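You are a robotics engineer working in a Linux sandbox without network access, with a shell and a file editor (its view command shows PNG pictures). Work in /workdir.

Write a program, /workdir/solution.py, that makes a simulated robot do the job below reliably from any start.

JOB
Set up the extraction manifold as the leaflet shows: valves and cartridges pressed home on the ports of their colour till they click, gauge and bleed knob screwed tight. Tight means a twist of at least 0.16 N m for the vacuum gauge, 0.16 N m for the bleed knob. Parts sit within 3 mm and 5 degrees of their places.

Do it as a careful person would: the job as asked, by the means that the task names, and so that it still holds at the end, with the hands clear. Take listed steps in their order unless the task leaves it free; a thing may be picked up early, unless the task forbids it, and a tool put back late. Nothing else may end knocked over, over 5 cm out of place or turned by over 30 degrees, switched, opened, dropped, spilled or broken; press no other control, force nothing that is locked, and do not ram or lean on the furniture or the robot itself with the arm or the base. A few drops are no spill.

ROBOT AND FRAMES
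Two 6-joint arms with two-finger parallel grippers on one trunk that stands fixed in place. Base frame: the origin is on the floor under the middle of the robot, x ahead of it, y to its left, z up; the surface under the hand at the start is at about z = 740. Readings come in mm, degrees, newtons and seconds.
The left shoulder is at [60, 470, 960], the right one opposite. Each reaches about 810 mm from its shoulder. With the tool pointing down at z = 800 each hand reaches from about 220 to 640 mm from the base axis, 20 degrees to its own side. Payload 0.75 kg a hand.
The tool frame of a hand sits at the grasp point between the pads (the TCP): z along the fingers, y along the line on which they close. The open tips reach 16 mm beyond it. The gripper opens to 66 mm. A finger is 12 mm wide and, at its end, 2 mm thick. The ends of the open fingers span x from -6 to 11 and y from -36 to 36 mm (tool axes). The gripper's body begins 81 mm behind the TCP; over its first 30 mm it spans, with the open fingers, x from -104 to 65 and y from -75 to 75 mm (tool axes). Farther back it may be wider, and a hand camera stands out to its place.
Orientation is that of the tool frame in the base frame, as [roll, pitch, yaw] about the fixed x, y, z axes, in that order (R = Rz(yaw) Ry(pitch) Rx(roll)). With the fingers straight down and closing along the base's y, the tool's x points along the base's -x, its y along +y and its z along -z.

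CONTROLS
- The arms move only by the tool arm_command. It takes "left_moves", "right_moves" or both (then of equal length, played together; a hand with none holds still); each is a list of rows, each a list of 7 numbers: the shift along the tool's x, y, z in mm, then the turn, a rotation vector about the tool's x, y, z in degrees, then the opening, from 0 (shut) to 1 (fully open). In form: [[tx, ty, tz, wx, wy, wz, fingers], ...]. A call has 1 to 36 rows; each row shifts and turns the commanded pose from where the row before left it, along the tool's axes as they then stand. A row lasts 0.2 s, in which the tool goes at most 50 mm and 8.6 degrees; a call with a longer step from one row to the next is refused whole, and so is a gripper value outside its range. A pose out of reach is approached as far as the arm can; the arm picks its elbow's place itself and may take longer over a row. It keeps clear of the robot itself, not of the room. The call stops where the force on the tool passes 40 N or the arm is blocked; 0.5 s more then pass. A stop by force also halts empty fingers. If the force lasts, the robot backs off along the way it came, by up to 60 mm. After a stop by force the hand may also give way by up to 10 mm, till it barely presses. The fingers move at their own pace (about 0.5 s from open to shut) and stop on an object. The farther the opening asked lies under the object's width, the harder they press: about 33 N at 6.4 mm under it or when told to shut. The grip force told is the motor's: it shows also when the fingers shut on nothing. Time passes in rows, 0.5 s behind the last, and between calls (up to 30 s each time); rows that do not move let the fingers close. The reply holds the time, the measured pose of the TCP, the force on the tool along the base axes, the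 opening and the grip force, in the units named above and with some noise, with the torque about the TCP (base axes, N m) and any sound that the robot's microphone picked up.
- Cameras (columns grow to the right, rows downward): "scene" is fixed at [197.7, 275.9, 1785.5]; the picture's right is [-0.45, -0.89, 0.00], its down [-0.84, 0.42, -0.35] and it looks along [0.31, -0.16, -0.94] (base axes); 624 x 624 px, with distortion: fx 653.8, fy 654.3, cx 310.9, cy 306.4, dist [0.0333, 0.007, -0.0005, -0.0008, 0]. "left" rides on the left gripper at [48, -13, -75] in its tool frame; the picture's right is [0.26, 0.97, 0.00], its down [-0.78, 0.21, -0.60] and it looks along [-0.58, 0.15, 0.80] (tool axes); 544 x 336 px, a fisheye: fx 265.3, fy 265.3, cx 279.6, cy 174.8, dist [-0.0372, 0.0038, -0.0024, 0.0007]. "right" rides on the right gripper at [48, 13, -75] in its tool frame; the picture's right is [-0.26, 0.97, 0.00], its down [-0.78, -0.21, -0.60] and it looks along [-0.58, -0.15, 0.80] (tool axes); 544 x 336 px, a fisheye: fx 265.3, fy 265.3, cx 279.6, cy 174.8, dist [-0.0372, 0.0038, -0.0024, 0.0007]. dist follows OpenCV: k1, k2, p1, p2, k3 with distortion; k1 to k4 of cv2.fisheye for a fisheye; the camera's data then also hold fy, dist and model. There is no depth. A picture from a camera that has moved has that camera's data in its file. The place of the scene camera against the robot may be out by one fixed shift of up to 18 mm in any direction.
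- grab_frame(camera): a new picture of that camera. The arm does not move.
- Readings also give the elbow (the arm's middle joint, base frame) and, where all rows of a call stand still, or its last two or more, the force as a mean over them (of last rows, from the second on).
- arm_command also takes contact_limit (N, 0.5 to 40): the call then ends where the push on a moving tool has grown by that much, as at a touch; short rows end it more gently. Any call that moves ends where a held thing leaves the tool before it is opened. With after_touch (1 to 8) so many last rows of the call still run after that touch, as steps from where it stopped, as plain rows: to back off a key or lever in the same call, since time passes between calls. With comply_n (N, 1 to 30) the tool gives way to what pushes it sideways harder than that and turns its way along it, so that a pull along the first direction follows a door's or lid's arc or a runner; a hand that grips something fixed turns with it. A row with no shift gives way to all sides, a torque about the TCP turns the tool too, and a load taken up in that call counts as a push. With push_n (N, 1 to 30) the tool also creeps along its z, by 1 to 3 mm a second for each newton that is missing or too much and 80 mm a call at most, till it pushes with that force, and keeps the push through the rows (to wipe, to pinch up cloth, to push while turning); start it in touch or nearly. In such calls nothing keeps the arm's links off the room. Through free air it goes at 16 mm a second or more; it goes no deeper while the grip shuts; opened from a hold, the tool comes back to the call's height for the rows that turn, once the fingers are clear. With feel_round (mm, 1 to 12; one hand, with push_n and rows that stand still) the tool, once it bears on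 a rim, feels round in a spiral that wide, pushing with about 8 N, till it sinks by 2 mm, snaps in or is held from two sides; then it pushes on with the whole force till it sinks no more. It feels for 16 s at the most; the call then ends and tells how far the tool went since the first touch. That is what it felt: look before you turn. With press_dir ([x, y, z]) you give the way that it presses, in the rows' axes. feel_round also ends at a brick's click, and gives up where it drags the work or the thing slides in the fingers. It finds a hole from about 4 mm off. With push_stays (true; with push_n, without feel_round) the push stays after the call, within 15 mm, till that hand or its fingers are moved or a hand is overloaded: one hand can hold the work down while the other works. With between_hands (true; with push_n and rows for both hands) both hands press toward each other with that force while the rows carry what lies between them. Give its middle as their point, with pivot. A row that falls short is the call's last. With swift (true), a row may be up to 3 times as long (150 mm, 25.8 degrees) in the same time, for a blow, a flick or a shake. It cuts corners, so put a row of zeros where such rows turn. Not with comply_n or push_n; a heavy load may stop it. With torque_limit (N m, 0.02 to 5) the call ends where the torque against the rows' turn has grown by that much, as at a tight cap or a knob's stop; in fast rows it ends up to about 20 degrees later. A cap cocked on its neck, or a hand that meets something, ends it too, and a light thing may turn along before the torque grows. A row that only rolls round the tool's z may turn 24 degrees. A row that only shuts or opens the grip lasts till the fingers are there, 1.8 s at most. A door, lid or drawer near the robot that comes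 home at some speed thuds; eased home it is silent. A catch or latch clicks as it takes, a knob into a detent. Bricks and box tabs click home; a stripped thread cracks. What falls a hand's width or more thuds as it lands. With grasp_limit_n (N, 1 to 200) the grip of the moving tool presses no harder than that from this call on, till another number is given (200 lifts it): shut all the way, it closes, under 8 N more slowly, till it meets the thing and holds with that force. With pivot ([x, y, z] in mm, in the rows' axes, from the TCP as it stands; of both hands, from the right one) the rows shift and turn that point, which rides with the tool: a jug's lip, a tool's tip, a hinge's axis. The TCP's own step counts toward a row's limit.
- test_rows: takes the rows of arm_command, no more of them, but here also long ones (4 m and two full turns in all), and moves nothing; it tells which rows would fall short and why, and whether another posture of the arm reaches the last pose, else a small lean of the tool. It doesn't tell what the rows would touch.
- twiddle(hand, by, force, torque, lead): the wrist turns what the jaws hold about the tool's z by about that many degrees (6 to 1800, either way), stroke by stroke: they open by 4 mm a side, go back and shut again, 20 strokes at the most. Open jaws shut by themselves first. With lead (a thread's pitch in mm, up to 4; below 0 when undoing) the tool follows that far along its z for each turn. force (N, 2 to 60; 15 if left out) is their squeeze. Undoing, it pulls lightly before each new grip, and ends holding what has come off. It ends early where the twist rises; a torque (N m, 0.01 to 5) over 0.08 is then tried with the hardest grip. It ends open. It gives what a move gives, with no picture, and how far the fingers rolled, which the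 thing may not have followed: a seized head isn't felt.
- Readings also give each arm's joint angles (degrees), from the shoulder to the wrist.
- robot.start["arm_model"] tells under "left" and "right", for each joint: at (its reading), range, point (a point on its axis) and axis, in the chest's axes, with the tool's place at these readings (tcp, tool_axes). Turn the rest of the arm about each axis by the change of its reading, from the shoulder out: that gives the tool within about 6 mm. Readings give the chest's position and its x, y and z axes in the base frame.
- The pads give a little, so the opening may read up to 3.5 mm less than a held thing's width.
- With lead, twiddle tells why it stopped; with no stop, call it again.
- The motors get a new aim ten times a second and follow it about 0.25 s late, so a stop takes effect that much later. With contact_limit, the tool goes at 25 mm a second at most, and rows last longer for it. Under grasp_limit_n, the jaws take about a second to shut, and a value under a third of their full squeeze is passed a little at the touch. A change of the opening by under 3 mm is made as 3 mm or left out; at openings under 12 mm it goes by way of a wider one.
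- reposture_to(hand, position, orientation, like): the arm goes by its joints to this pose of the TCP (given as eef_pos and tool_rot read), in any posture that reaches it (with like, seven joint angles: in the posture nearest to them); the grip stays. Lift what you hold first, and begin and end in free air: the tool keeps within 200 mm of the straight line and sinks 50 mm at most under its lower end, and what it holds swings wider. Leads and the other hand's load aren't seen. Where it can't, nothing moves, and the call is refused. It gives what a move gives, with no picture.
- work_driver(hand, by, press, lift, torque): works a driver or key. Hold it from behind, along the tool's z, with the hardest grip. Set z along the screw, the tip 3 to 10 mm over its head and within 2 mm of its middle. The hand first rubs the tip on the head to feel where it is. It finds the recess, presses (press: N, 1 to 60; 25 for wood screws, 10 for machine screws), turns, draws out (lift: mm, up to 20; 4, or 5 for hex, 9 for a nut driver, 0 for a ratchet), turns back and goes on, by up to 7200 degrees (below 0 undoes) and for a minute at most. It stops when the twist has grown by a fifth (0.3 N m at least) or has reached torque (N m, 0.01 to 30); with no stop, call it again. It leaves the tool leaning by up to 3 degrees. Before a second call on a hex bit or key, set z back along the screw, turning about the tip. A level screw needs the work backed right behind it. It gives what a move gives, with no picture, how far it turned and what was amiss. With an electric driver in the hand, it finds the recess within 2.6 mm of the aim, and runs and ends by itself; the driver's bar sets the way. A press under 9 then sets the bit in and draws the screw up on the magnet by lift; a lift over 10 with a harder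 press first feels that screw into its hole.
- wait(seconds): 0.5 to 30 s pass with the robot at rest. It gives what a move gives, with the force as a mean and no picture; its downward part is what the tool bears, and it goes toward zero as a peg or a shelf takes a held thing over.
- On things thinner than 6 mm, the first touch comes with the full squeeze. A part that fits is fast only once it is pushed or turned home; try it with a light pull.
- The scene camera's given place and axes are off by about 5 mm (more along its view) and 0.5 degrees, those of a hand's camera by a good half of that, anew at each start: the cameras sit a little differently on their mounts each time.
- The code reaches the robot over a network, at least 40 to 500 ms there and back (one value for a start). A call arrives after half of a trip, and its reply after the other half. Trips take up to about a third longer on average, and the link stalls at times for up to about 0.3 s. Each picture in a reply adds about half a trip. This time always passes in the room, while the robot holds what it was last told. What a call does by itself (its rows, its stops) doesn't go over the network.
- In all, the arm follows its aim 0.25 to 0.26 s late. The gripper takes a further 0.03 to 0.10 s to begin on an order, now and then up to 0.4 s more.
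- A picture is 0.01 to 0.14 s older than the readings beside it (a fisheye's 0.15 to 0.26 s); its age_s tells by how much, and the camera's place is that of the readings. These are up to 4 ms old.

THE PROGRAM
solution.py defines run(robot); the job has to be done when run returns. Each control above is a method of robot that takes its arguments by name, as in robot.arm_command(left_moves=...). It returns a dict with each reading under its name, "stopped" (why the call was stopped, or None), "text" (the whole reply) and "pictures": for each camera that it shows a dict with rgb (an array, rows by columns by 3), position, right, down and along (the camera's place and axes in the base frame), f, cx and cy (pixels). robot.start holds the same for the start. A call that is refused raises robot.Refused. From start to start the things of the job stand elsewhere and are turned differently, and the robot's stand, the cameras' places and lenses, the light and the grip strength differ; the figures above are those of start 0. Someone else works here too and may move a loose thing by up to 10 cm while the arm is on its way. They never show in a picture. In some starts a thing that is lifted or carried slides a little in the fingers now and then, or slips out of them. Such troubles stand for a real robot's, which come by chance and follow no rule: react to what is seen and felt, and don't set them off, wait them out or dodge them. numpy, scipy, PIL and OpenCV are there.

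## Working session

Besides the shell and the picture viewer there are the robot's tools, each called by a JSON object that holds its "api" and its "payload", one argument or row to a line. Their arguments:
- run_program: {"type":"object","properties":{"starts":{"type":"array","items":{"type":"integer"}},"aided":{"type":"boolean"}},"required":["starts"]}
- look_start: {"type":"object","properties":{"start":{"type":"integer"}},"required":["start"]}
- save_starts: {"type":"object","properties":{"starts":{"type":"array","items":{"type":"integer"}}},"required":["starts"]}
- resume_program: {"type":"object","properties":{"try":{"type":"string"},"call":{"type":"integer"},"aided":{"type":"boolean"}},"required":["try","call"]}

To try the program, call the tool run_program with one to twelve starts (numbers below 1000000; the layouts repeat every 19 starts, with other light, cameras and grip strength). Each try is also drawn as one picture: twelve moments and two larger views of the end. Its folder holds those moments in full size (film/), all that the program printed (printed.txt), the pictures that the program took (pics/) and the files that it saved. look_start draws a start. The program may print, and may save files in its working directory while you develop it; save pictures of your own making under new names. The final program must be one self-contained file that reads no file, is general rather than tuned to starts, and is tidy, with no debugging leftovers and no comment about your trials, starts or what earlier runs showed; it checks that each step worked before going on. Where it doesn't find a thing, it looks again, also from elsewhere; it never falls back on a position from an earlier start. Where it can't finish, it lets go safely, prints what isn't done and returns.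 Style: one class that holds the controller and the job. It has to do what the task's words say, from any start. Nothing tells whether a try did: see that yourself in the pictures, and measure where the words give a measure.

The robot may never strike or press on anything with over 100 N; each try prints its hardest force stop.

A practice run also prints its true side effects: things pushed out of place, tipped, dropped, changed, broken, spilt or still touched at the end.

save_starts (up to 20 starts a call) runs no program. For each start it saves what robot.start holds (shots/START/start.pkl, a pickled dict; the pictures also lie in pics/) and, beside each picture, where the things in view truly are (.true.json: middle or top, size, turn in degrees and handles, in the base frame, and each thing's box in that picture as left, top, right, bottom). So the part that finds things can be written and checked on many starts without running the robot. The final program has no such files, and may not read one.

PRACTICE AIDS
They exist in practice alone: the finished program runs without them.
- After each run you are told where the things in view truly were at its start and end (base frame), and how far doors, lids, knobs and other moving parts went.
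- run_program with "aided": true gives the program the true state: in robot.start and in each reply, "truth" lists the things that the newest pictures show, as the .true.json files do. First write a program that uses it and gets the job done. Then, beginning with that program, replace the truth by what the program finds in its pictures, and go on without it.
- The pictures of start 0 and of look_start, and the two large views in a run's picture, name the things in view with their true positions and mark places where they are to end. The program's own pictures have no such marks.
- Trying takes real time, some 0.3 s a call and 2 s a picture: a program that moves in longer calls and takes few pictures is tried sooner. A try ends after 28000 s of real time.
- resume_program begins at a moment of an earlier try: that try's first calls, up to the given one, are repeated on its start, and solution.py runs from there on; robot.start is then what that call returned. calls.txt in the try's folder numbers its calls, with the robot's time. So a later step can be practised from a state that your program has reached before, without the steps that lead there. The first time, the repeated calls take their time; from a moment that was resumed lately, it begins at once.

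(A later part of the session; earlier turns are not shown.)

{"api": "run_program", "payload": {
  "starts": [19,20,21,22,23,24,25,26,27,28,29,30],
  "aided": true
}}

```text
start 19: the program ran to its end; ended at 26 s after 13 calls; force stops 0; side effects: none; picture: runs/034_start19/film.png
truly, at the start (base frame, mm): vial rack middle [391.0, 324.0, 781.0], turned -103.0 degrees; amber vial middle [555.0, 358.0, 782.0], turned -115.0 degrees; amber vial middle [536.0, 316.0, 782.0], turned -115.0 degrees; amber vial middle [517.0, 275.0, 782.0], turned -115.0 degrees; amber vial middle [497.0, 233.0, 782.0], turned -115.0 degrees; manifold lid middle [739.0, 364.0, 760.0], turned -97.0 degrees; flow valve middle [463.0, -269.0, 764.0], turned -110.0 degrees; flow valve middle [495.0, -183.0, 764.0], turned -110.0 degrees; flow valve middle [447.0, -312.0, 764.0], turned -110.0 degrees; flow valve middle [479.0, -226.0, 764.0], turned -110.0 degrees; extraction cartridge middle [526.0, -243.0, 786.0], turned -110.0 degrees; extraction cartridge middle [494.0, -329.0, 787.0], turned -110.0 degrees; extraction cartridge middle [542.0, -200.0, 786.0], turned -110.0 degrees; extraction cartridge middle [510.0, -286.0, 787.0], turned -110.0 degrees; vacuum gauge middle [613.0, -227.0, 757.0], turned -79.0 degrees; bleed knob middle [661.0, -311.0, 750.0], turned -106.0 degrees
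truly, at the end (base frame, mm): vial rack middle [391.0, 324.0, 781.0], turned -103.0 degrees; amber vial middle [555.0, 358.0, 782.0], turned -115.0 degrees; amber vial middle [536.0, 316.0, 782.0], turned -115.0 degrees; amber vial middle [517.0, 275.0, 782.0], turned -115.0 degrees; amber vial middle [497.0, 233.0, 782.0], turned -115.0 degrees; manifold lid middle [739.0, 364.0, 760.0], turned -97.0 degrees; flow valve middle [463.0, -269.0, 764.0], turned -110.0 degrees; flow valve middle [495.0, -183.0, 764.0], turned -110.0 degrees; flow valve middle [447.0, -312.0, 764.0], turned -110.0 degrees; flow valve middle [479.0, -226.0, 764.0], turned -110.0 degrees; extraction cartridge middle [526.0, -243.0, 786.0], turned -110.0 degrees; extraction cartridge middle [494.0, -329.0, 787.0], turned -110.0 degrees; extraction cartridge middle [542.0, -200.0, 786.0], turned -110.0 degrees; extraction cartridge middle [510.0, -286.0, 787.0], turned -110.0 degrees; vacuum gauge middle [613.0, -227.0, 757.0], turned -79.0 degrees; bleed knob middle [661.0, -311.0, 750.0], turned -106.0 degrees

start 20: the program ran to its end; ended at 22 s after 13 calls; force stops 0; side effects: none; picture: runs/034_start20/film.png
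truly, at the start (base frame, mm): vial rack middle [465.0, 325.0, 781.0], turned -85.0 degrees; amber vial middle [579.0, 420.0, 782.0], turned -78.0 degrees; amber vial middle [589.0, 375.0, 782.0], turned -78.0 degrees; amber vial middle [599.0, 330.0, 782.0], turned -78.0 degrees; amber vial middle [609.0, 285.0, 782.0], turned -78.0 degrees; manifold lid middle [705.0, 329.0, 760.0], turned -88.0 degrees; flow valve middle [428.0, -243.0, 764.0], turned -103.0 degrees; flow valve middle [449.0, -153.0, 764.0], turned -103.0 degrees; flow valve middle [418.0, -288.0, 764.0], turned -103.0 degrees; flow valve middle [438.0, -198.0, 764.0], turned -103.0 degrees; extraction cartridge middle [487.0, -209.0, 786.0], turned -103.0 degrees; extraction cartridge middle [466.0, -299.0, 786.0], turned -103.0 degrees; extraction cartridge middle [497.0, -164.0, 786.0], turned -103.0 degrees; extraction cartridge middle [477.0, -254.0, 786.0], turned -103.0 degrees; vacuum gauge middle [642.0, -139.0, 757.0], turned -61.0 degrees; bleed knob middle [658.0, -334.0, 750.0], turned -119.0 degrees
truly, at the end (base frame, mm): vial rack middle [465.0, 325.0, 781.0], turned -85.0 degrees; amber vial middle [579.0, 420.0, 782.0], turned -78.0 degrees; amber vial middle [589.0, 375.0, 782.0], turned -78.0 degrees; amber vial middle [599.0, 330.0, 782.0], turned -78.0 degrees; amber vial middle [609.0, 285.0, 782.0], turned -78.0 degrees; manifold lid middle [705.0, 329.0, 760.0], turned -88.0 degrees; flow valve middle [428.0, -243.0, 764.0], turned -103.0 degrees; flow valve middle [449.0, -153.0, 764.0], turned -103.0 degrees; flow valve middle [418.0, -288.0, 764.0], turned -103.0 degrees; flow valve middle [438.0, -198.0, 764.0], turned -103.0 degrees; extraction cartridge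 middle [487.0, -209.0, 786.0], turned -103.0 degrees; extraction cartridge middle [466.0, -299.0, 786.0], turned -103.0 degrees; extraction cartridge middle [497.0, -164.0, 786.0], turned -103.0 degrees; extraction cartridge middle [477.0, -254.0, 786.0], turned -103.0 degrees; vacuum gauge middle [642.0, -139.0, 757.0], turned -61.0 degrees; bleed knob middle [658.0, -334.0, 750.0], turned -119.0 degrees

start 21: the program ran to its end; ended at 24 s after 13 calls; force stops 0; side effects: none; picture: runs/034_start21/film.png
truly, at the start (base frame, mm): vial rack middle [387.0, 349.0, 781.0], turned -70.0 degrees; amber vial middle [500.0, 450.0, 782.0], turned -73.0 degrees; amber vial middle [513.0, 406.0, 782.0], turned -73.0 degrees; amber vial middle [527.0, 362.0, 782.0], turned -73.0 degrees; amber vial middle [540.0, 318.0, 782.0], turned -73.0 degrees; manifold lid middle [757.0, 340.0, 760.0], turned -67.0 degrees; flow valve middle [413.0, -241.0, 764.0], turned -75.0 degrees; flow valve middle [390.0, -152.0, 764.0], turned -75.0 degrees; flow valve middle [425.0, -286.0, 764.0], turned -75.0 degrees; flow valve middle [402.0, -197.0, 764.0], turned -75.0 degrees; extraction cartridge middle [450.0, -184.0, 786.0], turned -75.0 degrees; extraction cartridge middle [473.0, -273.0, 786.0], turned -75.0 degrees; extraction cartridge middle [438.0, -140.0, 786.0], turned -75.0 degrees; extraction cartridge middle [462.0, -229.0, 786.0], turned -75.0 degrees; vacuum gauge middle [575.0, -217.0, 757.0], turned -96.0 degrees; bleed knob middle [655.0, -328.0, 750.0], turned -54.0 degrees
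truly, at the end (base frame, mm): vial rack middle [387.0, 349.0, 781.0], turned -70.0 degrees; amber vial middle [500.0, 450.0, 782.0], turned -73.0 degrees; amber vial middle [513.0, 406.0, 782.0], turned -73.0 degrees; amber vial middle [527.0, 362.0, 782.0], turned -73.0 degrees; amber vial middle [540.0, 318.0, 782.0], turned -73.0 degrees; manifold lid middle [757.0, 340.0, 760.0], turned -67.0 degrees; flow valve middle [413.0, -241.0, 764.0], turned -75.0 degrees; flow valve middle [390.0, -152.0, 764.0], turned -75.0 degrees; flow valve middle [425.0, -286.0, 764.0], turned -75.0 degrees; flow valve middle [402.0, -197.0, 764.0], turned -75.0 degrees; extraction cartridge middle [450.0, -184.0, 786.0], turned -75.0 degrees; extraction cartridge middle [473.0, -273.0, 786.0], turned -75.0 degrees; extraction cartridge middle [438.0, -140.0, 786.0], turned -75.0 degrees; extraction cartridge middle [462.0, -229.0, 786.0], turned -75.0 degrees; vacuum gauge middle [575.0, -217.0, 757.0], turned -96.0 degrees; bleed knob middle [655.0, -328.0, 750.0], turned -54.0 degrees

start 22: the program ran to its end; ended at 21 s after 13 calls; force stops 0; side effects: none; picture: runs/034_start22/film.png
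truly, at the start (base frame, mm): vial rack middle [410.0, 281.0, 781.0], turned -86.0 degrees; amber vial middle [528.0, 375.0, 782.0], turned -83.0 degrees; amber vial middle [534.0, 330.0, 782.0], turned -83.0 degrees; amber vial middle [539.0, 284.0, 782.0], turned -83.0 degrees; amber vial middle [545.0, 238.0, 782.0], turned -83.0 degrees; manifold lid middle [766.0, 358.0, 760.0], turned -106.0 degrees; flow valve middle [434.0, -304.0, 765.0], turned -64.0 degrees; flow valve middle [394.0, -221.0, 764.0], turned -64.0 degrees; flow valve middle [453.0, -345.0, 765.0], turned -64.0 degrees; flow valve middle [414.0, -262.0, 764.0], turned -64.0 degrees; extraction cartridge middle [459.0, -241.0, 786.0], turned -64.0 degrees; extraction cartridge middle [499.0, -324.0, 787.0], turned -64.0 degrees; extraction cartridge middle [439.0, -199.0, 786.0], turned -64.0 degrees; extraction cartridge middle [479.0, -282.0, 786.0], turned -64.0 degrees; vacuum gauge middle [604.0, -184.0, 757.0], turned -118.0 degrees; bleed knob middle [586.0, -291.0, 750.0], turned -71.0 degrees
truly, at the end (base frame, mm): vial rack middle [410.0, 281.0, 781.0], turned -86.0 degrees; amber vial middle [528.0, 375.0, 782.0], turned -83.0 degrees; amber vial middle [534.0, 330.0, 782.0], turned -83.0 degrees; amber vial middle [539.0, 284.0, 782.0], turned -83.0 degrees; amber vial middle [545.0, 238.0, 782.0], turned -83.0 degrees; manifold lid middle [766.0, 358.0, 760.0], turned -106.0 degrees; flow valve middle [434.0, -304.0, 765.0], turned -64.0 degrees; flow valve middle [394.0, -221.0, 764.0], turned -64.0 degrees; flow valve middle [453.0, -345.0, 765.0], turned -64.0 degrees; flow valve middle [414.0, -262.0, 764.0], turned -64.0 degrees; extraction cartridge middle [459.0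, -241.0, 786.0], turned -64.0 degrees; extraction cartridge middle [499.0, -324.0, 787.0], turned -64.0 degrees; extraction cartridge middle [439.0, -199.0, 786.0], turned -64.0 degrees; extraction cartridge middle [479.0, -282.0, 786.0], turned -64.0 degrees; vacuum gauge middle [604.0, -184.0, 757.0], turned -118.0 degrees; bleed knob middle [586.0, -291.0, 750.0], turned -71.0 degrees

start 23: the program ran to its end; ended at 23 s after 13 calls; force stops 0; side effects: none; picture: runs/034_start23/film.png
truly, at the start (base frame, mm): vial rack middle [415.0, 297.0, 781.0], turned -126.0 degrees; amber vial middle [572.0, 456.0, 782.0], turned -90.0 degrees; amber vial middle [572.0, 410.0, 782.0], turned -90.0 degrees; amber vial middle [572.0, 364.0, 782.0], turned -90.0 degrees; amber vial middle [571.0, 318.0, 782.0], turned -90.0 degrees; manifold lid middle [708.0, 345.0, 760.0], turned -95.0 degrees; flow valve middle [448.0, -264.0, 764.0], turned -115.0 degrees; flow valve middle [487.0, -181.0, 764.0], turned -115.0 degrees; flow valve middle [428.0, -306.0, 764.0], turned -115.0 degrees; flow valve middle [467.0, -223.0, 764.0], turned -115.0 degrees; extraction cartridge middle [513.0, -244.0, 786.0], turned -115.0 degrees; extraction cartridge middle [474.0, -327.0, 787.0], turned -115.0 degrees; extraction cartridge middle [532.0, -202.0, 786.0], turned -115.0 degrees; extraction cartridge middle [493.0, -286.0, 787.0], turned -115.0 degrees; vacuum gauge middle [664.0, -216.0, 757.0], turned -114.0 degrees; bleed knob middle [626.0, -304.0, 750.0], turned -65.0 degrees
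truly, at the end (base frame, mm): vial rack middle [415.0, 297.0, 781.0], turned -126.0 degrees; amber vial middle [572.0, 456.0, 782.0], turned -90.0 degrees; amber vial middle [572.0, 410.0, 782.0], turned -90.0 degrees; amber vial middle [572.0, 364.0, 782.0], turned -90.0 degrees; amber vial middle [571.0, 318.0, 782.0], turned -90.0 degrees; manifold lid middle [708.0, 345.0, 760.0], turned -95.0 degrees; flow valve middle [448.0, -264.0, 764.0], turned -115.0 degrees; flow valve middle [487.0, -181.0, 764.0], turned -115.0 degrees; flow valve middle [428.0, -306.0, 764.0], turned -115.0 degrees; flow valve middle [467.0, -223.0, 764.0], turned -115.0 degrees; extraction cartridge middle [513.0, -244.0, 786.0], turned -115.0 degrees; extraction cartridge middle [474.0, -327.0, 787.0], turned -115.0 degrees; extraction cartridge middle [532.0, -202.0, 786.0], turned -115.0 degrees; extraction cartridge middle [493.0, -286.0, 787.0], turned -115.0 degrees; vacuum gauge middle [664.0, -216.0, 757.0], turned -114.0 degrees; bleed knob middle [626.0, -304.0, 750.0], turned -65.0 degrees

start 24: the program ran to its end; ended at 23 s after 13 calls; force stops 0; side effects: none; picture: runs/034_start24/film.png
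truly, at the start (base frame, mm): vial rack middle [376.0, 242.0, 781.0], turned -112.0 degrees; amber vial middle [520.0, 405.0, 782.0], turned -58.0 degrees; amber vial middle [545.0, 366.0, 782.0], turned -58.0 degrees; amber vial middle [570.0, 327.0, 782.0], turned -58.0 degrees; amber vial middle [594.0, 288.0, 782.0], turned -58.0 degrees; manifold lid middle [756.0, 358.0, 760.0], turned -109.0 degrees; flow valve middle [393.0, -266.0, 764.0], turned -76.0 degrees; flow valve middle [370.0, -176.0, 764.0], turned -76.0 degrees; flow valve middle [404.0, -310.0, 764.0], turned -76.0 degrees; flow valve middle [381.0, -221.0, 764.0], turned -76.0 degrees; extraction cartridge middle [430.0, -209.0, 786.0], turned -76.0 degrees; extraction cartridge middle [452.0, -298.0, 786.0], turned -76.0 degrees; extraction cartridge middle [419.0, -164.0, 786.0], turned -76.0 degrees; extraction cartridge middle [441.0, -254.0, 786.0], turned -76.0 degrees; vacuum gauge middle [531.0, -184.0, 757.0], turned -109.0 degrees; bleed knob middle [583.0, -301.0, 750.0], turned -120.0 degrees
truly, at the end (base frame, mm): vial rack middle [376.0, 242.0, 781.0], turned -112.0 degrees; amber vial middle [520.0, 405.0, 782.0], turned -58.0 degrees; amber vial middle [545.0, 366.0, 782.0], turned -58.0 degrees; amber vial middle [570.0, 327.0, 782.0], turned -58.0 degrees; amber vial middle [594.0, 288.0, 782.0], turned -58.0 degrees; manifold lid middle [756.0, 358.0, 760.0], turned -109.0 degrees; flow valve middle [393.0, -266.0, 764.0], turned -76.0 degrees; flow valve middle [370.0, -176.0, 764.0], turned -76.0 degrees; flow valve middle [404.0, -310.0, 764.0], turned -76.0 degrees; flow valve middle [381.0, -221.0, 764.0], turned -76.0 degrees; extraction cartridge middle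 [430.0, -209.0, 786.0], turned -76.0 degrees; extraction cartridge middle [452.0, -298.0, 786.0], turned -76.0 degrees; extraction cartridge middle [419.0, -164.0, 786.0], turned -76.0 degrees; extraction cartridge middle [441.0, -254.0, 786.0], turned -76.0 degrees; vacuum gauge middle [531.0, -184.0, 757.0], turned -109.0 degrees; bleed knob middle [583.0, -301.0, 750.0], turned -120.0 degrees

start 25: the program ran to its end; ended at 22 s after 13 calls; force stops 0; side effects: none; picture: runs/034_start25/film.png
truly, at the start (base frame, mm): vial rack middle [453.0, 358.0, 781.0], turned -55.0 degrees; amber vial middle [592.0, 389.0, 782.0], turned -89.0 degrees; amber vial middle [592.0, 343.0, 782.0], turned -89.0 degrees; amber vial middle [593.0, 297.0, 782.0], turned -89.0 degrees; amber vial middle [593.0, 251.0, 782.0], turned -89.0 degrees; manifold lid middle [706.0, 375.0, 760.0], turned -102.0 degrees; flow valve middle [500.0, -269.0, 764.0], turned -94.0 degrees; flow valve middle [507.0, -177.0, 764.0], turned -94.0 degrees; flow valve middle [496.0, -315.0, 764.0], turned -94.0 degrees; flow valve middle [503.0, -223.0, 764.0], turned -94.0 degrees; extraction cartridge middle [553.0, -227.0, 786.0], turned -94.0 degrees; extraction cartridge middle [546.0, -319.0, 786.0], turned -94.0 degrees; extraction cartridge middle [557.0, -181.0, 786.0], turned -94.0 degrees; extraction cartridge middle [549.0, -273.0, 786.0], turned -94.0 degrees; vacuum gauge middle [629.0, -179.0, 757.0], turned -65.0 degrees; bleed knob middle [642.0, -269.0, 750.0], turned -66.0 degrees
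truly, at the end (base frame, mm): vial rack middle [453.0, 358.0, 781.0], turned -55.0 degrees; amber vial middle [592.0, 389.0, 782.0], turned -89.0 degrees; amber vial middle [592.0, 343.0, 782.0], turned -89.0 degrees; amber vial middle [593.0, 297.0, 782.0], turned -89.0 degrees; amber vial middle [593.0, 251.0, 782.0], turned -89.0 degrees; manifold lid middle [706.0, 375.0, 760.0], turned -102.0 degrees; flow valve middle [500.0, -269.0, 764.0], turned -94.0 degrees; flow valve middle [507.0, -177.0, 764.0], turned -94.0 degrees; flow valve middle [496.0, -315.0, 764.0], turned -94.0 degrees; flow valve middle [503.0, -223.0, 764.0], turned -94.0 degrees; extraction cartridge middle [553.0, -227.0, 786.0], turned -94.0 degrees; extraction cartridge middle [546.0, -319.0, 786.0], turned -94.0 degrees; extraction cartridge middle [557.0, -181.0, 786.0], turned -94.0 degrees; extraction cartridge middle [549.0, -273.0, 786.0], turned -94.0 degrees; vacuum gauge middle [629.0, -179.0, 757.0], turned -65.0 degrees; bleed knob middle [642.0, -269.0, 750.0], turned -66.0 degrees

start 26: the program ran to its end; ended at 24 s after 13 calls; force stops 0; side effects: none; picture: runs/034_start26/film.png
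truly, at the start (base frame, mm): vial rack middle [470.0, 310.0, 781.0], turned -63.0 degrees; amber vial middle [596.0, 415.0, 782.0], turned -91.0 degrees; amber vial middle [594.0, 369.0, 782.0], turned -91.0 degrees; amber vial middle [593.0, 323.0, 782.0], turned -91.0 degrees; amber vial middle [592.0, 277.0, 782.0], turned -91.0 degrees; manifold lid middle [706.0, 376.0, 760.0], turned -79.0 degrees; flow valve middle [389.0, -248.0, 764.0], turned -113.0 degrees; flow valve middle [425.0, -163.0, 764.0], turned -113.0 degrees; flow valve middle [372.0, -291.0, 764.0], turned -113.0 degrees; flow valve middle [407.0, -206.0, 764.0], turned -113.0 degrees; extraction cartridge middle [453.0, -225.0, 786.0], turned -113.0 degrees; extraction cartridge middle [418.0, -310.0, 786.0], turned -113.0 degrees; extraction cartridge middle [471.0, -183.0, 786.0], turned -113.0 degrees; extraction cartridge middle [435.0, -268.0, 786.0], turned -113.0 degrees; vacuum gauge middle [546.0, -196.0, 757.0], turned -120.0 degrees; bleed knob middle [619.0, -340.0, 750.0], turned -119.0 degrees
truly, at the end (base frame, mm): vial rack middle [470.0, 310.0, 781.0], turned -63.0 degrees; amber vial middle [596.0, 415.0, 782.0], turned -91.0 degrees; amber vial middle [594.0, 369.0, 782.0], turned -91.0 degrees; amber vial middle [593.0, 323.0, 782.0], turned -91.0 degrees; amber vial middle [592.0, 277.0, 782.0], turned -91.0 degrees; manifold lid middle [706.0, 376.0, 760.0], turned -79.0 degrees; flow valve middle [389.0, -248.0, 764.0], turned -113.0 degrees; flow valve middle [425.0, -163.0, 764.0], turned -113.0 degrees; flow valve middle [372.0, -291.0, 764.0], turned -113.0 degrees; flow valve middle [407.0, -206.0, 764.0], turned -113.0 degrees; extraction cartridge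 middle [453.0, -225.0, 786.0], turned -113.0 degrees; extraction cartridge middle [418.0, -310.0, 786.0], turned -113.0 degrees; extraction cartridge middle [471.0, -183.0, 786.0], turned -113.0 degrees; extraction cartridge middle [435.0, -268.0, 786.0], turned -113.0 degrees; vacuum gauge middle [546.0, -196.0, 757.0], turned -120.0 degrees; bleed knob middle [619.0, -340.0, 750.0], turned -119.0 degrees

start 27: the program ran to its end; ended at 24 s after 13 calls; force stops 0; side effects: none; picture: runs/034_start27/film.png
truly, at the start (base frame, mm): vial rack middle [491.0, 376.0, 781.0], turned -76.0 degrees; amber vial middle [605.0, 411.0, 782.0], turned -94.0 degrees; amber vial middle [602.0, 365.0, 782.0], turned -94.0 degrees; amber vial middle [599.0, 319.0, 782.0], turned -94.0 degrees; amber vial middle [596.0, 273.0, 782.0], turned -94.0 degrees; manifold lid middle [755.0, 334.0, 760.0], turned -94.0 degrees; flow valve middle [441.0, -300.0, 765.0], turned -66.0 degrees; flow valve middle [403.0, -217.0, 764.0], turned -66.0 degrees; flow valve middle [460.0, -342.0, 765.0], turned -66.0 degrees; flow valve middle [422.0, -259.0, 764.0], turned -66.0 degrees; extraction cartridge middle [467.0, -238.0, 786.0], turned -66.0 degrees; extraction cartridge middle [505.0, -322.0, 787.0], turned -66.0 degrees; extraction cartridge middle [448.0, -196.0, 786.0], turned -66.0 degrees; extraction cartridge middle [486.0, -280.0, 786.0], turned -66.0 degrees; vacuum gauge middle [598.0, -237.0, 757.0], turned -98.0 degrees; bleed knob middle [582.0, -331.0, 750.0], turned -69.0 degrees
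truly, at the end (base frame, mm): vial rack middle [491.0, 376.0, 781.0], turned -76.0 degrees; amber vial middle [605.0, 411.0, 782.0], turned -94.0 degrees; amber vial middle [602.0, 365.0, 782.0], turned -94.0 degrees; amber vial middle [599.0, 319.0, 782.0], turned -94.0 degrees; amber vial middle [596.0, 273.0, 782.0], turned -94.0 degrees; manifold lid middle [755.0, 334.0, 760.0], turned -94.0 degrees; flow valve middle [441.0, -300.0, 765.0], turned -66.0 degrees; flow valve middle [403.0, -217.0, 764.0], turned -66.0 degrees; flow valve middle [460.0, -342.0, 765.0], turned -66.0 degrees; flow valve middle [422.0, -259.0, 764.0], turned -66.0 degrees; extraction cartridge middle [467.0, -238.0, 786.0], turned -66.0 degrees; extraction cartridge middle [505.0, -322.0, 787.0], turned -66.0 degrees; extraction cartridge middle [448.0, -196.0, 786.0], turned -66.0 degrees; extraction cartridge middle [486.0, -280.0, 786.0], turned -66.0 degrees; vacuum gauge middle [598.0, -237.0, 757.0], turned -98.0 degrees; bleed knob middle [582.0, -331.0, 750.0], turned -69.0 degrees

start 28: the program ran to its end; ended at 21 s after 13 calls; force stops 0; side effects: none; picture: runs/034_start28/film.png
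truly, at the start (base frame, mm): vial rack middle [459.0, 331.0, 781.0], turned -81.0 degrees; amber vial middle [622.0, 314.0, 782.0], turned -89.0 degrees; amber vial middle [622.0, 268.0, 782.0], turned -89.0 degrees; amber vial middle [623.0, 222.0, 782.0], turned -89.0 degrees; amber vial middle [624.0, 176.0, 782.0], turned -89.0 degrees; manifold lid middle [738.0, 356.0, 760.0], turned -81.0 degrees; flow valve middle [391.0, -257.0, 764.0], turned -76.0 degrees; flow valve middle [368.0, -168.0, 764.0], turned -76.0 degrees; flow valve middle [402.0, -302.0, 764.0], turned -76.0 degrees; flow valve middle [379.0, -213.0, 764.0], turned -76.0 degrees; extraction cartridge middle [428.0, -200.0, 786.0], turned -76.0 degrees; extraction cartridge middle [451.0, -290.0, 786.0], turned -76.0 degrees; extraction cartridge middle [417.0, -156.0, 786.0], turned -76.0 degrees; extraction cartridge middle [439.0, -245.0, 786.0], turned -76.0 degrees; vacuum gauge middle [645.0, -214.0, 757.0], turned -123.0 degrees; bleed knob middle [542.0, -252.0, 750.0], turned -110.0 degrees
truly, at the end (base frame, mm): vial rack middle [459.0, 331.0, 781.0], turned -81.0 degrees; amber vial middle [622.0, 314.0, 782.0], turned -89.0 degrees; amber vial middle [622.0, 268.0, 782.0], turned -89.0 degrees; amber vial middle [623.0, 222.0, 782.0], turned -89.0 degrees; amber vial middle [624.0, 176.0, 782.0], turned -89.0 degrees; manifold lid middle [738.0, 356.0, 760.0], turned -81.0 degrees; flow valve middle [391.0, -257.0, 764.0], turned -76.0 degrees; flow valve middle [368.0, -168.0, 764.0], turned -76.0 degrees; flow valve middle [402.0, -302.0, 764.0], turned -76.0 degrees; flow valve middle [379.0, -213.0, 764.0], turned -76.0 degrees; extraction cartridge middle [428.0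, -200.0, 786.0], turned -76.0 degrees; extraction cartridge middle [451.0, -290.0, 786.0], turned -76.0 degrees; extraction cartridge middle [417.0, -156.0, 786.0], turned -76.0 degrees; extraction cartridge middle [439.0, -245.0, 786.0], turned -76.0 degrees; vacuum gauge middle [645.0, -214.0, 757.0], turned -123.0 degrees; bleed knob middle [542.0, -252.0, 750.0], turned -110.0 degrees

start 29: the program ran to its end; ended at 23 s after 13 calls; force stops 0; side effects: none; picture: runs/034_start29/film.png
truly, at the start (base frame, mm): vial rack middle [414.0, 263.0, 781.0], turned -89.0 degrees; amber vial middle [578.0, 453.0, 782.0], turned -77.0 degrees; amber vial middle [588.0, 409.0, 782.0], turned -77.0 degrees; amber vial middle [599.0, 364.0, 782.0], turned -77.0 degrees; amber vial middle [609.0, 319.0, 782.0], turned -77.0 degrees; manifold lid middle [721.0, 366.0, 760.0], turned -96.0 degrees; flow valve middle [408.0, -257.0, 764.0], turned -122.0 degrees; flow valve middle [457.0, -180.0, 764.0], turned -122.0 degrees; flow valve middle [383.0, -296.0, 764.0], turned -122.0 degrees; flow valve middle [432.0, -218.0, 764.0], turned -122.0 degrees; extraction cartridge middle [475.0, -245.0, 786.0], turned -122.0 degrees; extraction cartridge middle [425.0, -323.0, 787.0], turned -122.0 degrees; extraction cartridge middle [499.0, -206.0, 786.0], turned -122.0 degrees; extraction cartridge middle [450.0, -284.0, 787.0], turned -122.0 degrees; vacuum gauge middle [592.0, -191.0, 757.0], turned -115.0 degrees; bleed knob middle [729.0, -299.0, 750.0], turned -113.0 degrees
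truly, at the end (base frame, mm): vial rack middle [414.0, 263.0, 781.0], turned -89.0 degrees; amber vial middle [578.0, 453.0, 782.0], turned -77.0 degrees; amber vial middle [588.0, 409.0, 782.0], turned -77.0 degrees; amber vial middle [599.0, 364.0, 782.0], turned -77.0 degrees; amber vial middle [609.0, 319.0, 782.0], turned -77.0 degrees; manifold lid middle [721.0, 366.0, 760.0], turned -96.0 degrees; flow valve middle [408.0, -257.0, 764.0], turned -122.0 degrees; flow valve middle [457.0, -180.0, 764.0], turned -122.0 degrees; flow valve middle [383.0, -296.0, 764.0], turned -122.0 degrees; flow valve middle [432.0, -218.0, 764.0], turned -122.0 degrees; extraction cartridge middle [475.0, -245.0, 786.0], turned -122.0 degrees; extraction cartridge middle [425.0, -323.0, 787.0], turned -122.0 degrees; extraction cartridge middle [499.0, -206.0, 786.0], turned -122.0 degrees; extraction cartridge middle [450.0, -284.0, 787.0], turned -122.0 degrees; vacuum gauge middle [592.0, -191.0, 757.0], turned -115.0 degrees; bleed knob middle [729.0, -299.0, 750.0], turned -113.0 degrees

start 30: the program ran to its end; ended at 23 s after 13 calls; force stops 0; side effects: none; picture: runs/034_start30/film.png
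truly, at the start (base frame, mm): vial rack middle [367.0, 318.0, 781.0], turned -61.0 degrees; amber vial middle [599.0, 404.0, 782.0], turned -125.0 degrees; amber vial middle [573.0, 367.0, 782.0], turned -125.0 degrees; amber vial middle [546.0, 329.0, 782.0], turned -125.0 degrees; amber vial middle [520.0, 291.0, 782.0], turned -125.0 degrees; manifold lid middle [765.0, 328.0, 760.0], turned -91.0 degrees; flow valve middle [476.0, -311.0, 765.0], turned -87.0 degrees; flow valve middle [471.0, -219.0, 764.0], turned -87.0 degrees; flow valve middle [478.0, -357.0, 765.0], turned -87.0 degrees; flow valve middle [473.0, -265.0, 764.0], turned -87.0 degrees; extraction cartridge middle [523.0, -262.0, 786.0], turned -87.0 degrees; extraction cartridge middle [528.0, -354.0, 787.0], turned -87.0 degrees; extraction cartridge middle [521.0, -216.0, 786.0], turned -87.0 degrees; extraction cartridge middle [526.0, -308.0, 787.0], turned -87.0 degrees; vacuum gauge middle [631.0, -67.0, 757.0], turned -84.0 degrees; bleed knob middle [676.0, -256.0, 750.0], turned -124.0 degrees
truly, at the end (base frame, mm): vial rack middle [367.0, 318.0, 781.0], turned -61.0 degrees; amber vial middle [599.0, 404.0, 782.0], turned -125.0 degrees; amber vial middle [573.0, 367.0, 782.0], turned -125.0 degrees; amber vial middle [546.0, 329.0, 782.0], turned -125.0 degrees; amber vial middle [520.0, 291.0, 782.0], turned -125.0 degrees; manifold lid middle [765.0, 328.0, 760.0], turned -91.0 degrees; flow valve middle [476.0, -311.0, 765.0], turned -87.0 degrees; flow valve middle [471.0, -219.0, 764.0], turned -87.0 degrees; flow valve middle [478.0, -357.0, 765.0], turned -87.0 degrees; flow valve middle [473.0, -265.0, 764.0], turned -87.0 degrees; extraction cartridge middle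 [523.0, -262.0, 786.0], turned -87.0 degrees; extraction cartridge middle [528.0, -354.0, 787.0], turned -87.0 degrees; extraction cartridge middle [521.0, -216.0, 786.0], turned -87.0 degrees; extraction cartridge middle [526.0, -308.0, 787.0], turned -87.0 degrees; vacuum gauge middle [631.0, -67.0, 757.0], turned -84.0 degrees; bleed knob middle [676.0, -256.0, 750.0], turned -124.0 degrees
```

```bash
cd /workdir && ls && wc -l p_*.py && ls runs | tail -20 && for d in runs/034_start*; do echo == $d; grep -E 'FOUND|Error|error|Trace' $d/printed.txt | cut -c1-150; done
```

```text
G.pkl
ba.py
build.py
d_dev.py
dv.py
ed.py
fits.pkl
lag.pkl
lib.py
m_dev.py
mounts.pkl
old
p_cam.py
p_core.py
p_fit.py
p_geom.py
p_hand.py
p_job.py
p_move.py
p_things.py
pics
rs.py
runs
shots
show.py
solution.py
start0
t1.py
t10.py
t11.py
t12.py
t13.py
t14.py
t15.py
t16.py
t17.py
t18.py
t19.py
t2.py
t20.py
t21.py
t22.py
t23.py
t24.py
t25.py
t26.py
t27.py
t28.py
t3.py
t30.py
t31.py
t32.py
t33.py
t34.py
t35.py
t36.py
t37.py
t4.py
t5.py
t6.py
t7.py
t8.py
t9.py
t_ortho.py
v
vz.py
x1.py
x10.py
x11.py
x12.py
x13.py
x14.py
x15.py
x16.py
x17.py
x2.py
x3.py
x4.py
x5.py
x6.py
x7.py
x8.py
x9.py
xall.py
xbase.py
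   66 p_cam.py
  219 p_core.py
  216 p_fit.py
  144 p_geom.py
   81 p_hand.py
  384 p_job.py
  198 p_move.py
  113 p_things.py
 1421 total
027_start0
028_start0
029_start0
030_start0
031_start0
032_start0
033_start1
033_start2
034_start19
034_start20
034_start21
034_start22
034_start23
034_start24
034_start25
034_start26
034_start27
034_start28
034_start29
034_start30
== runs/034_start19
FOUND tank [522.   76.4 740. ] -90 
FOUND rack [379.6 332.5 740. ] -104 true [391.0, 324.0, 781.0] yaw -103.0 tilt 0 z [740.0, 822.0] est-true [-11.4   8.5  -0. ]
FOUND stand [514.5 303.  740. ] -115 
FOUND lid [726.8 370.3 740. ] -98 true [739.0, 364.0, 760.0] yaw -97.0 tilt 0 z [740.0, 780.0] est-true [-12.2   6.3   0. ]
FOUND tray [ 478.7 -248.   740. ] -111 
FOUND gauge [ 597.  -219.4  740. ] 0 true [613.0, -227.0, 757.0] yaw -79.0 tilt 0 z [740.0, 773.0] est-true [-16.    7.6  -0.5]
FOUND knob [ 644.6 -302.6  740. ] 0 true [661.0, -311.0, 750.0] yaw -106.0 tilt 0 z [740.0, 759.0] est-true [-16.4   8.4  -0.5]
== runs/034_start20
FOUND tank [542.  69. 740.] -90 
FOUND rack [470.  324.9 740. ] -85 true [465.0, 325.0, 781.0] yaw -85.0 tilt 0 z [740.0, 822.0] est-true [ 5.1 -0.1  0. ]
FOUND stand [598.7 353.  740. ] -77 
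FOUND lid [709.7 331.9 740. ] -88 true [705.0, 329.0, 760.0] yaw -88.0 tilt 0 z [740.0, 780.0] est-true [4.7 2.9 0. ]
FOUND tray [ 465.8 -225.8  740. ] -103 
FOUND gauge [ 650.2 -137.1  740. ] 0 true [642.0, -139.0, 757.0] yaw -61.0 tilt 0 z [740.0, 773.0] est-true [ 8.2  1.9 -0.5]
FOUND knob [ 666.8 -330.7  740. ] 0 true [658.0, -334.0, 750.0] yaw -119.0 tilt 0 z [740.0, 759.0] est-true [ 8.8  3.3 -0.5]
== runs/034_start21
FOUND tank [541.7  66.  740. ] -90 
FOUND rack [392.3 345.2 740. ] -69 true [387.0, 349.0, 781.0] yaw -70.0 tilt 0 z [740.0, 822.0] est-true [ 5.3 -3.8  0. ]
FOUND stand [525.8 380.7 740. ] -73 
FOUND lid [762.1 338.1 740. ] -66 true [757.0, 340.0, 760.0] yaw -67.0 tilt 0 z [740.0, 780.0] est-true [ 5.1 -1.9  0. ]
FOUND tray [ 439.3 -216.6  740. ] -75 
FOUND gauge [ 582.3 -220.1  740. ] 0 true [575.0, -217.0, 757.0] yaw -96.0 tilt 0 z [740.0, 773.0] est-true [ 7.3 -3.1 -0.5]
FOUND knob [ 663.2 -329.8  740. ] 0 true [655.0, -328.0, 750.0] yaw -54.0 tilt 0 z [740.0, 759.0] est-true [ 8.2 -1.8 -0.5]
== runs/034_start22
FOUND tank [536.6  67.3 740. ] -90 
FOUND rack [411.6 279.  740. ] -86 true [410.0, 281.0, 781.0] yaw -86.0 tilt 0 z [740.0, 822.0] est-true [ 1.7 -2.  -0. ]
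FOUND stand [537.5 305.4 740. ] -83 
FOUND lid [766.2 355.9 740. ] -106 true [766.0, 358.0, 760.0] yaw -106.0 tilt 0 z [740.0, 780.0] est-true [ 0.2 -2.1  0. ]
FOUND tray [ 447.6 -274.5  740. ] -64 
FOUND gauge [ 604.8 -185.7  740. ] 0 true [604.0, -184.0, 757.0] yaw -118.0 tilt 0 z [740.0, 773.0] est-true [ 0.8 -1.7 -0.5]
FOUND knob [ 587.5 -292.9  740. ] 0 true [586.0, -291.0, 750.0] yaw -71.0 tilt 0 z [740.0, 759.0] est-true [ 1.5 -1.9 -0.5]
== runs/034_start23
FOUND tank [537.2  81.2 740. ] -90 
FOUND rack [415.5 308.5 740. ] -125 true [415.0, 297.0, 781.0] yaw -126.0 tilt 0 z [740.0, 822.0] est-true [ 0.5 11.5 -0. ]
FOUND stand [571.4 399.  740. ] -90 
FOUND lid [707.9 358.5 740. ] -95 true [708.0, 345.0, 760.0] yaw -95.0 tilt 0 z [740.0, 780.0] est-true [-0.1 13.5  0. ]
FOUND tray [ 484.5 -242.1  740. ] -115 
FOUND gauge [ 666.9 -201.8  740. ] 0 true [664.0, -216.0, 757.0] yaw -114.0 tilt 0 z [740.0, 773.0] est-true [ 2.9 14.2 -0.5]
FOUND knob [ 630.6 -290.1  740. ] 0 true [626.0, -304.0, 750.0] yaw -65.0 tilt 0 z [740.0, 759.0] est-true [ 4.6 13.9 -0.5]
== runs/034_start24
FOUND tank [521.9  72.  740. ] -90 
FOUND rack [363.3 245.7 740. ] -112 true [376.0, 242.0, 781.0] yaw -112.0 tilt 0 z [740.0, 822.0] est-true [-12.7   3.7  -0. ]
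FOUND stand [545.1 349.3 740. ] -58 
FOUND lid [743.  360.1 740. ] -109 true [756.0, 358.0, 760.0] yaw -109.0 tilt 0 z [740.0, 780.0] est-true [-13.    2.1   0. ]
FOUND tray [ 396.2 -234.1  740. ] -76 
FOUND gauge [ 515.9 -180.7  740. ] 0 true [531.0, -184.0, 757.0] yaw -109.0 tilt 0 z [740.0, 773.0] est-true [-15.1   3.3  -0.5]
FOUND knob [ 566.3 -297.3  740. ] 0 true [583.0, -301.0, 750.0] yaw -120.0 tilt 0 z [740.0, 759.0] est-true [-16.7   3.7  -0.5]
== runs/034_start25
FOUND tank [525.8  77.  740. ] -90 
FOUND rack [443.4 365.4 740. ] -55 true [453.0, 358.0, 781.0] yaw -55.0 tilt 0 z [740.0, 822.0] est-true [-9.6  7.4 -0. ]
FOUND stand [582.3 326.9 740. ] -89 
FOUND lid [694.7 382.4 740. ] -102 true [706.0, 375.0, 760.0] yaw -102.0 tilt 0 z [740.0, 780.0] est-true [-11.3   7.4   0. ]
FOUND tray [ 517.1 -240.7  740. ] -94 
FOUND gauge [ 619.6 -170.9  740. ] 0 true [629.0, -179.0, 757.0] yaw -65.0 tilt 0 z [740.0, 773.0] est-true [-9.4  8.1 -0.5]
FOUND knob [ 632.4 -261.1  740. ] 0 true [642.0, -269.0, 750.0] yaw -66.0 tilt 0 z [740.0, 759.0] est-true [-9.6  7.9 -0.5]
== runs/034_start26
FOUND tank [527.8  74.8 740. ] -90 
FOUND rack [463.4 316.1 740. ] -64 true [470.0, 310.0, 781.0] yaw -63.0 tilt 0 z [740.0, 822.0] est-true [-6.6  6.1 -0. ]
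FOUND stand [587.6 352.2 740. ] -92 
FOUND lid [699.2 380.9 740. ] -79 true [706.0, 376.0, 760.0] yaw -79.0 tilt 0 z [740.0, 780.0] est-true [-6.8  4.9  0. ]
FOUND tray [ 412.3 -230.3  740. ] -113 
FOUND gauge [ 537.2 -189.5  740. ] 0 true [546.0, -196.0, 757.0] yaw -120.0 tilt 0 z [740.0, 773.0] est-true [-8.8  6.5 -0.5]
FOUND knob [ 608.7 -333.1  740. ] 0 true [619.0, -340.0, 750.0] yaw -119.0 tilt 0 z [740.0, 759.0] est-true [-10.3   6.9  -0.5]
== runs/034_start27
FOUND tank [540.1  68.2 740. ] -90 
FOUND rack [494.7 374.9 740. ] -76 true [491.0, 376.0, 781.0] yaw -76.0 tilt 0 z [740.0, 822.0] est-true [ 3.7 -1.1 -0. ]
FOUND stand [604.4 340.7 740. ] -93 
FOUND lid [757.9 333.7 740. ] -94 true [755.0, 334.0, 760.0] yaw -94.0 tilt 0 z [740.0, 780.0] est-true [ 2.9 -0.3  0. ]
FOUND tray [ 460.2 -270.5  740. ] -65 
FOUND gauge [ 604.1 -237.1  740. ] 0 true [598.0, -237.0, 757.0] yaw -98.0 tilt 0 z [740.0, 773.0] est-true [ 6.1 -0.1 -0.5]
FOUND knob [ 588.2 -331.8  740. ] 0 true [582.0, -331.0, 750.0] yaw -69.0 tilt 0 z [740.0, 759.0] est-true [ 6.2 -0.8 -0.5]
== runs/034_start28
FOUND tank [540.9  76.  740. ] -90 
FOUND rack [465.6 338.1 740. ] -81 true [459.0, 331.0, 781.0] yaw -81.0 tilt 0 z [740.0, 822.0] est-true [ 6.6  7.1 -0. ]
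FOUND stand [628.8 251.9 740. ] -89 
FOUND lid [744.4 363.4 740. ] -82 true [738.0, 356.0, 760.0] yaw -81.0 tilt 0 z [740.0, 780.0] est-true [6.4 7.4 0. ]
FOUND tray [ 414.8 -221.4  740. ] -76 
FOUND gauge [ 650.3 -206.6  740. ] 0 true [645.0, -214.0, 757.0] yaw -123.0 tilt 0 z [740.0, 773.0] est-true [ 5.3  7.4 -0.5]
FOUND knob [ 547.5 -243.9  740. ] 0 true [542.0, -252.0, 750.0] yaw -110.0 tilt 0 z [740.0, 759.0] est-true [ 5.5  8.1 -0.5]
== runs/034_start29
FOUND tank [535.   65.4 740. ] -90 
FOUND rack [413.6 258.7 740. ] -89 true [414.0, 263.0, 781.0] yaw -89.0 tilt 0 z [740.0, 822.0] est-true [-0.4 -4.3 -0. ]
FOUND stand [593.6 380.8 740. ] -77 
FOUND lid [720.  360.7 740. ] -96 true [721.0, 366.0, 760.0] yaw -96.0 tilt 0 z [740.0, 780.0] est-true [-1.  -5.3  0. ]
FOUND tray [ 440.1 -256.   740. ] -123 
FOUND gauge [ 591.1 -195.9  740. ] 0 true [592.0, -191.0, 757.0] yaw -115.0 tilt 0 z [740.0, 773.0] est-true [-0.9 -4.9 -0.5]
FOUND knob [ 727.  -304.1  740. ] 0 true [729.0, -299.0, 750.0] yaw -113.0 tilt 0 z [740.0, 759.0] est-true [-2.  -5.1 -0.5]
== runs/034_start30
FOUND tank [523.1  65.2 740. ] -90 
FOUND rack [354.2 313.3 740. ] -61 true [367.0, 318.0, 781.0] yaw -61.0 tilt 0 z [740.0, 822.0] est-true [-12.8  -4.7   0. ]
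FOUND stand [546.2 343.2 740. ] -125 
FOUND lid [750.8 322.2 740. ] -91 true [765.0, 328.0, 760.0] yaw -91.0 tilt 0 z [740.0, 780.0] est-true [-14.2  -5.8   0. ]
FOUND tray [ 487.8 -291.5  740. ] -87 
FOUND gauge [618.2 -71.5 740. ] 0 true [631.0, -67.0, 757.0] yaw -84.0 tilt 0 z [740.0, 773.0] est-true [-12.8  -4.5  -0.5]
FOUND knob [ 663.6 -260.2  740. ] 0 true [676.0, -256.0, 750.0] yaw -124.0 tilt 0 z [740.0, 759.0] est-true [-12.4  -4.2  -0.5]
```

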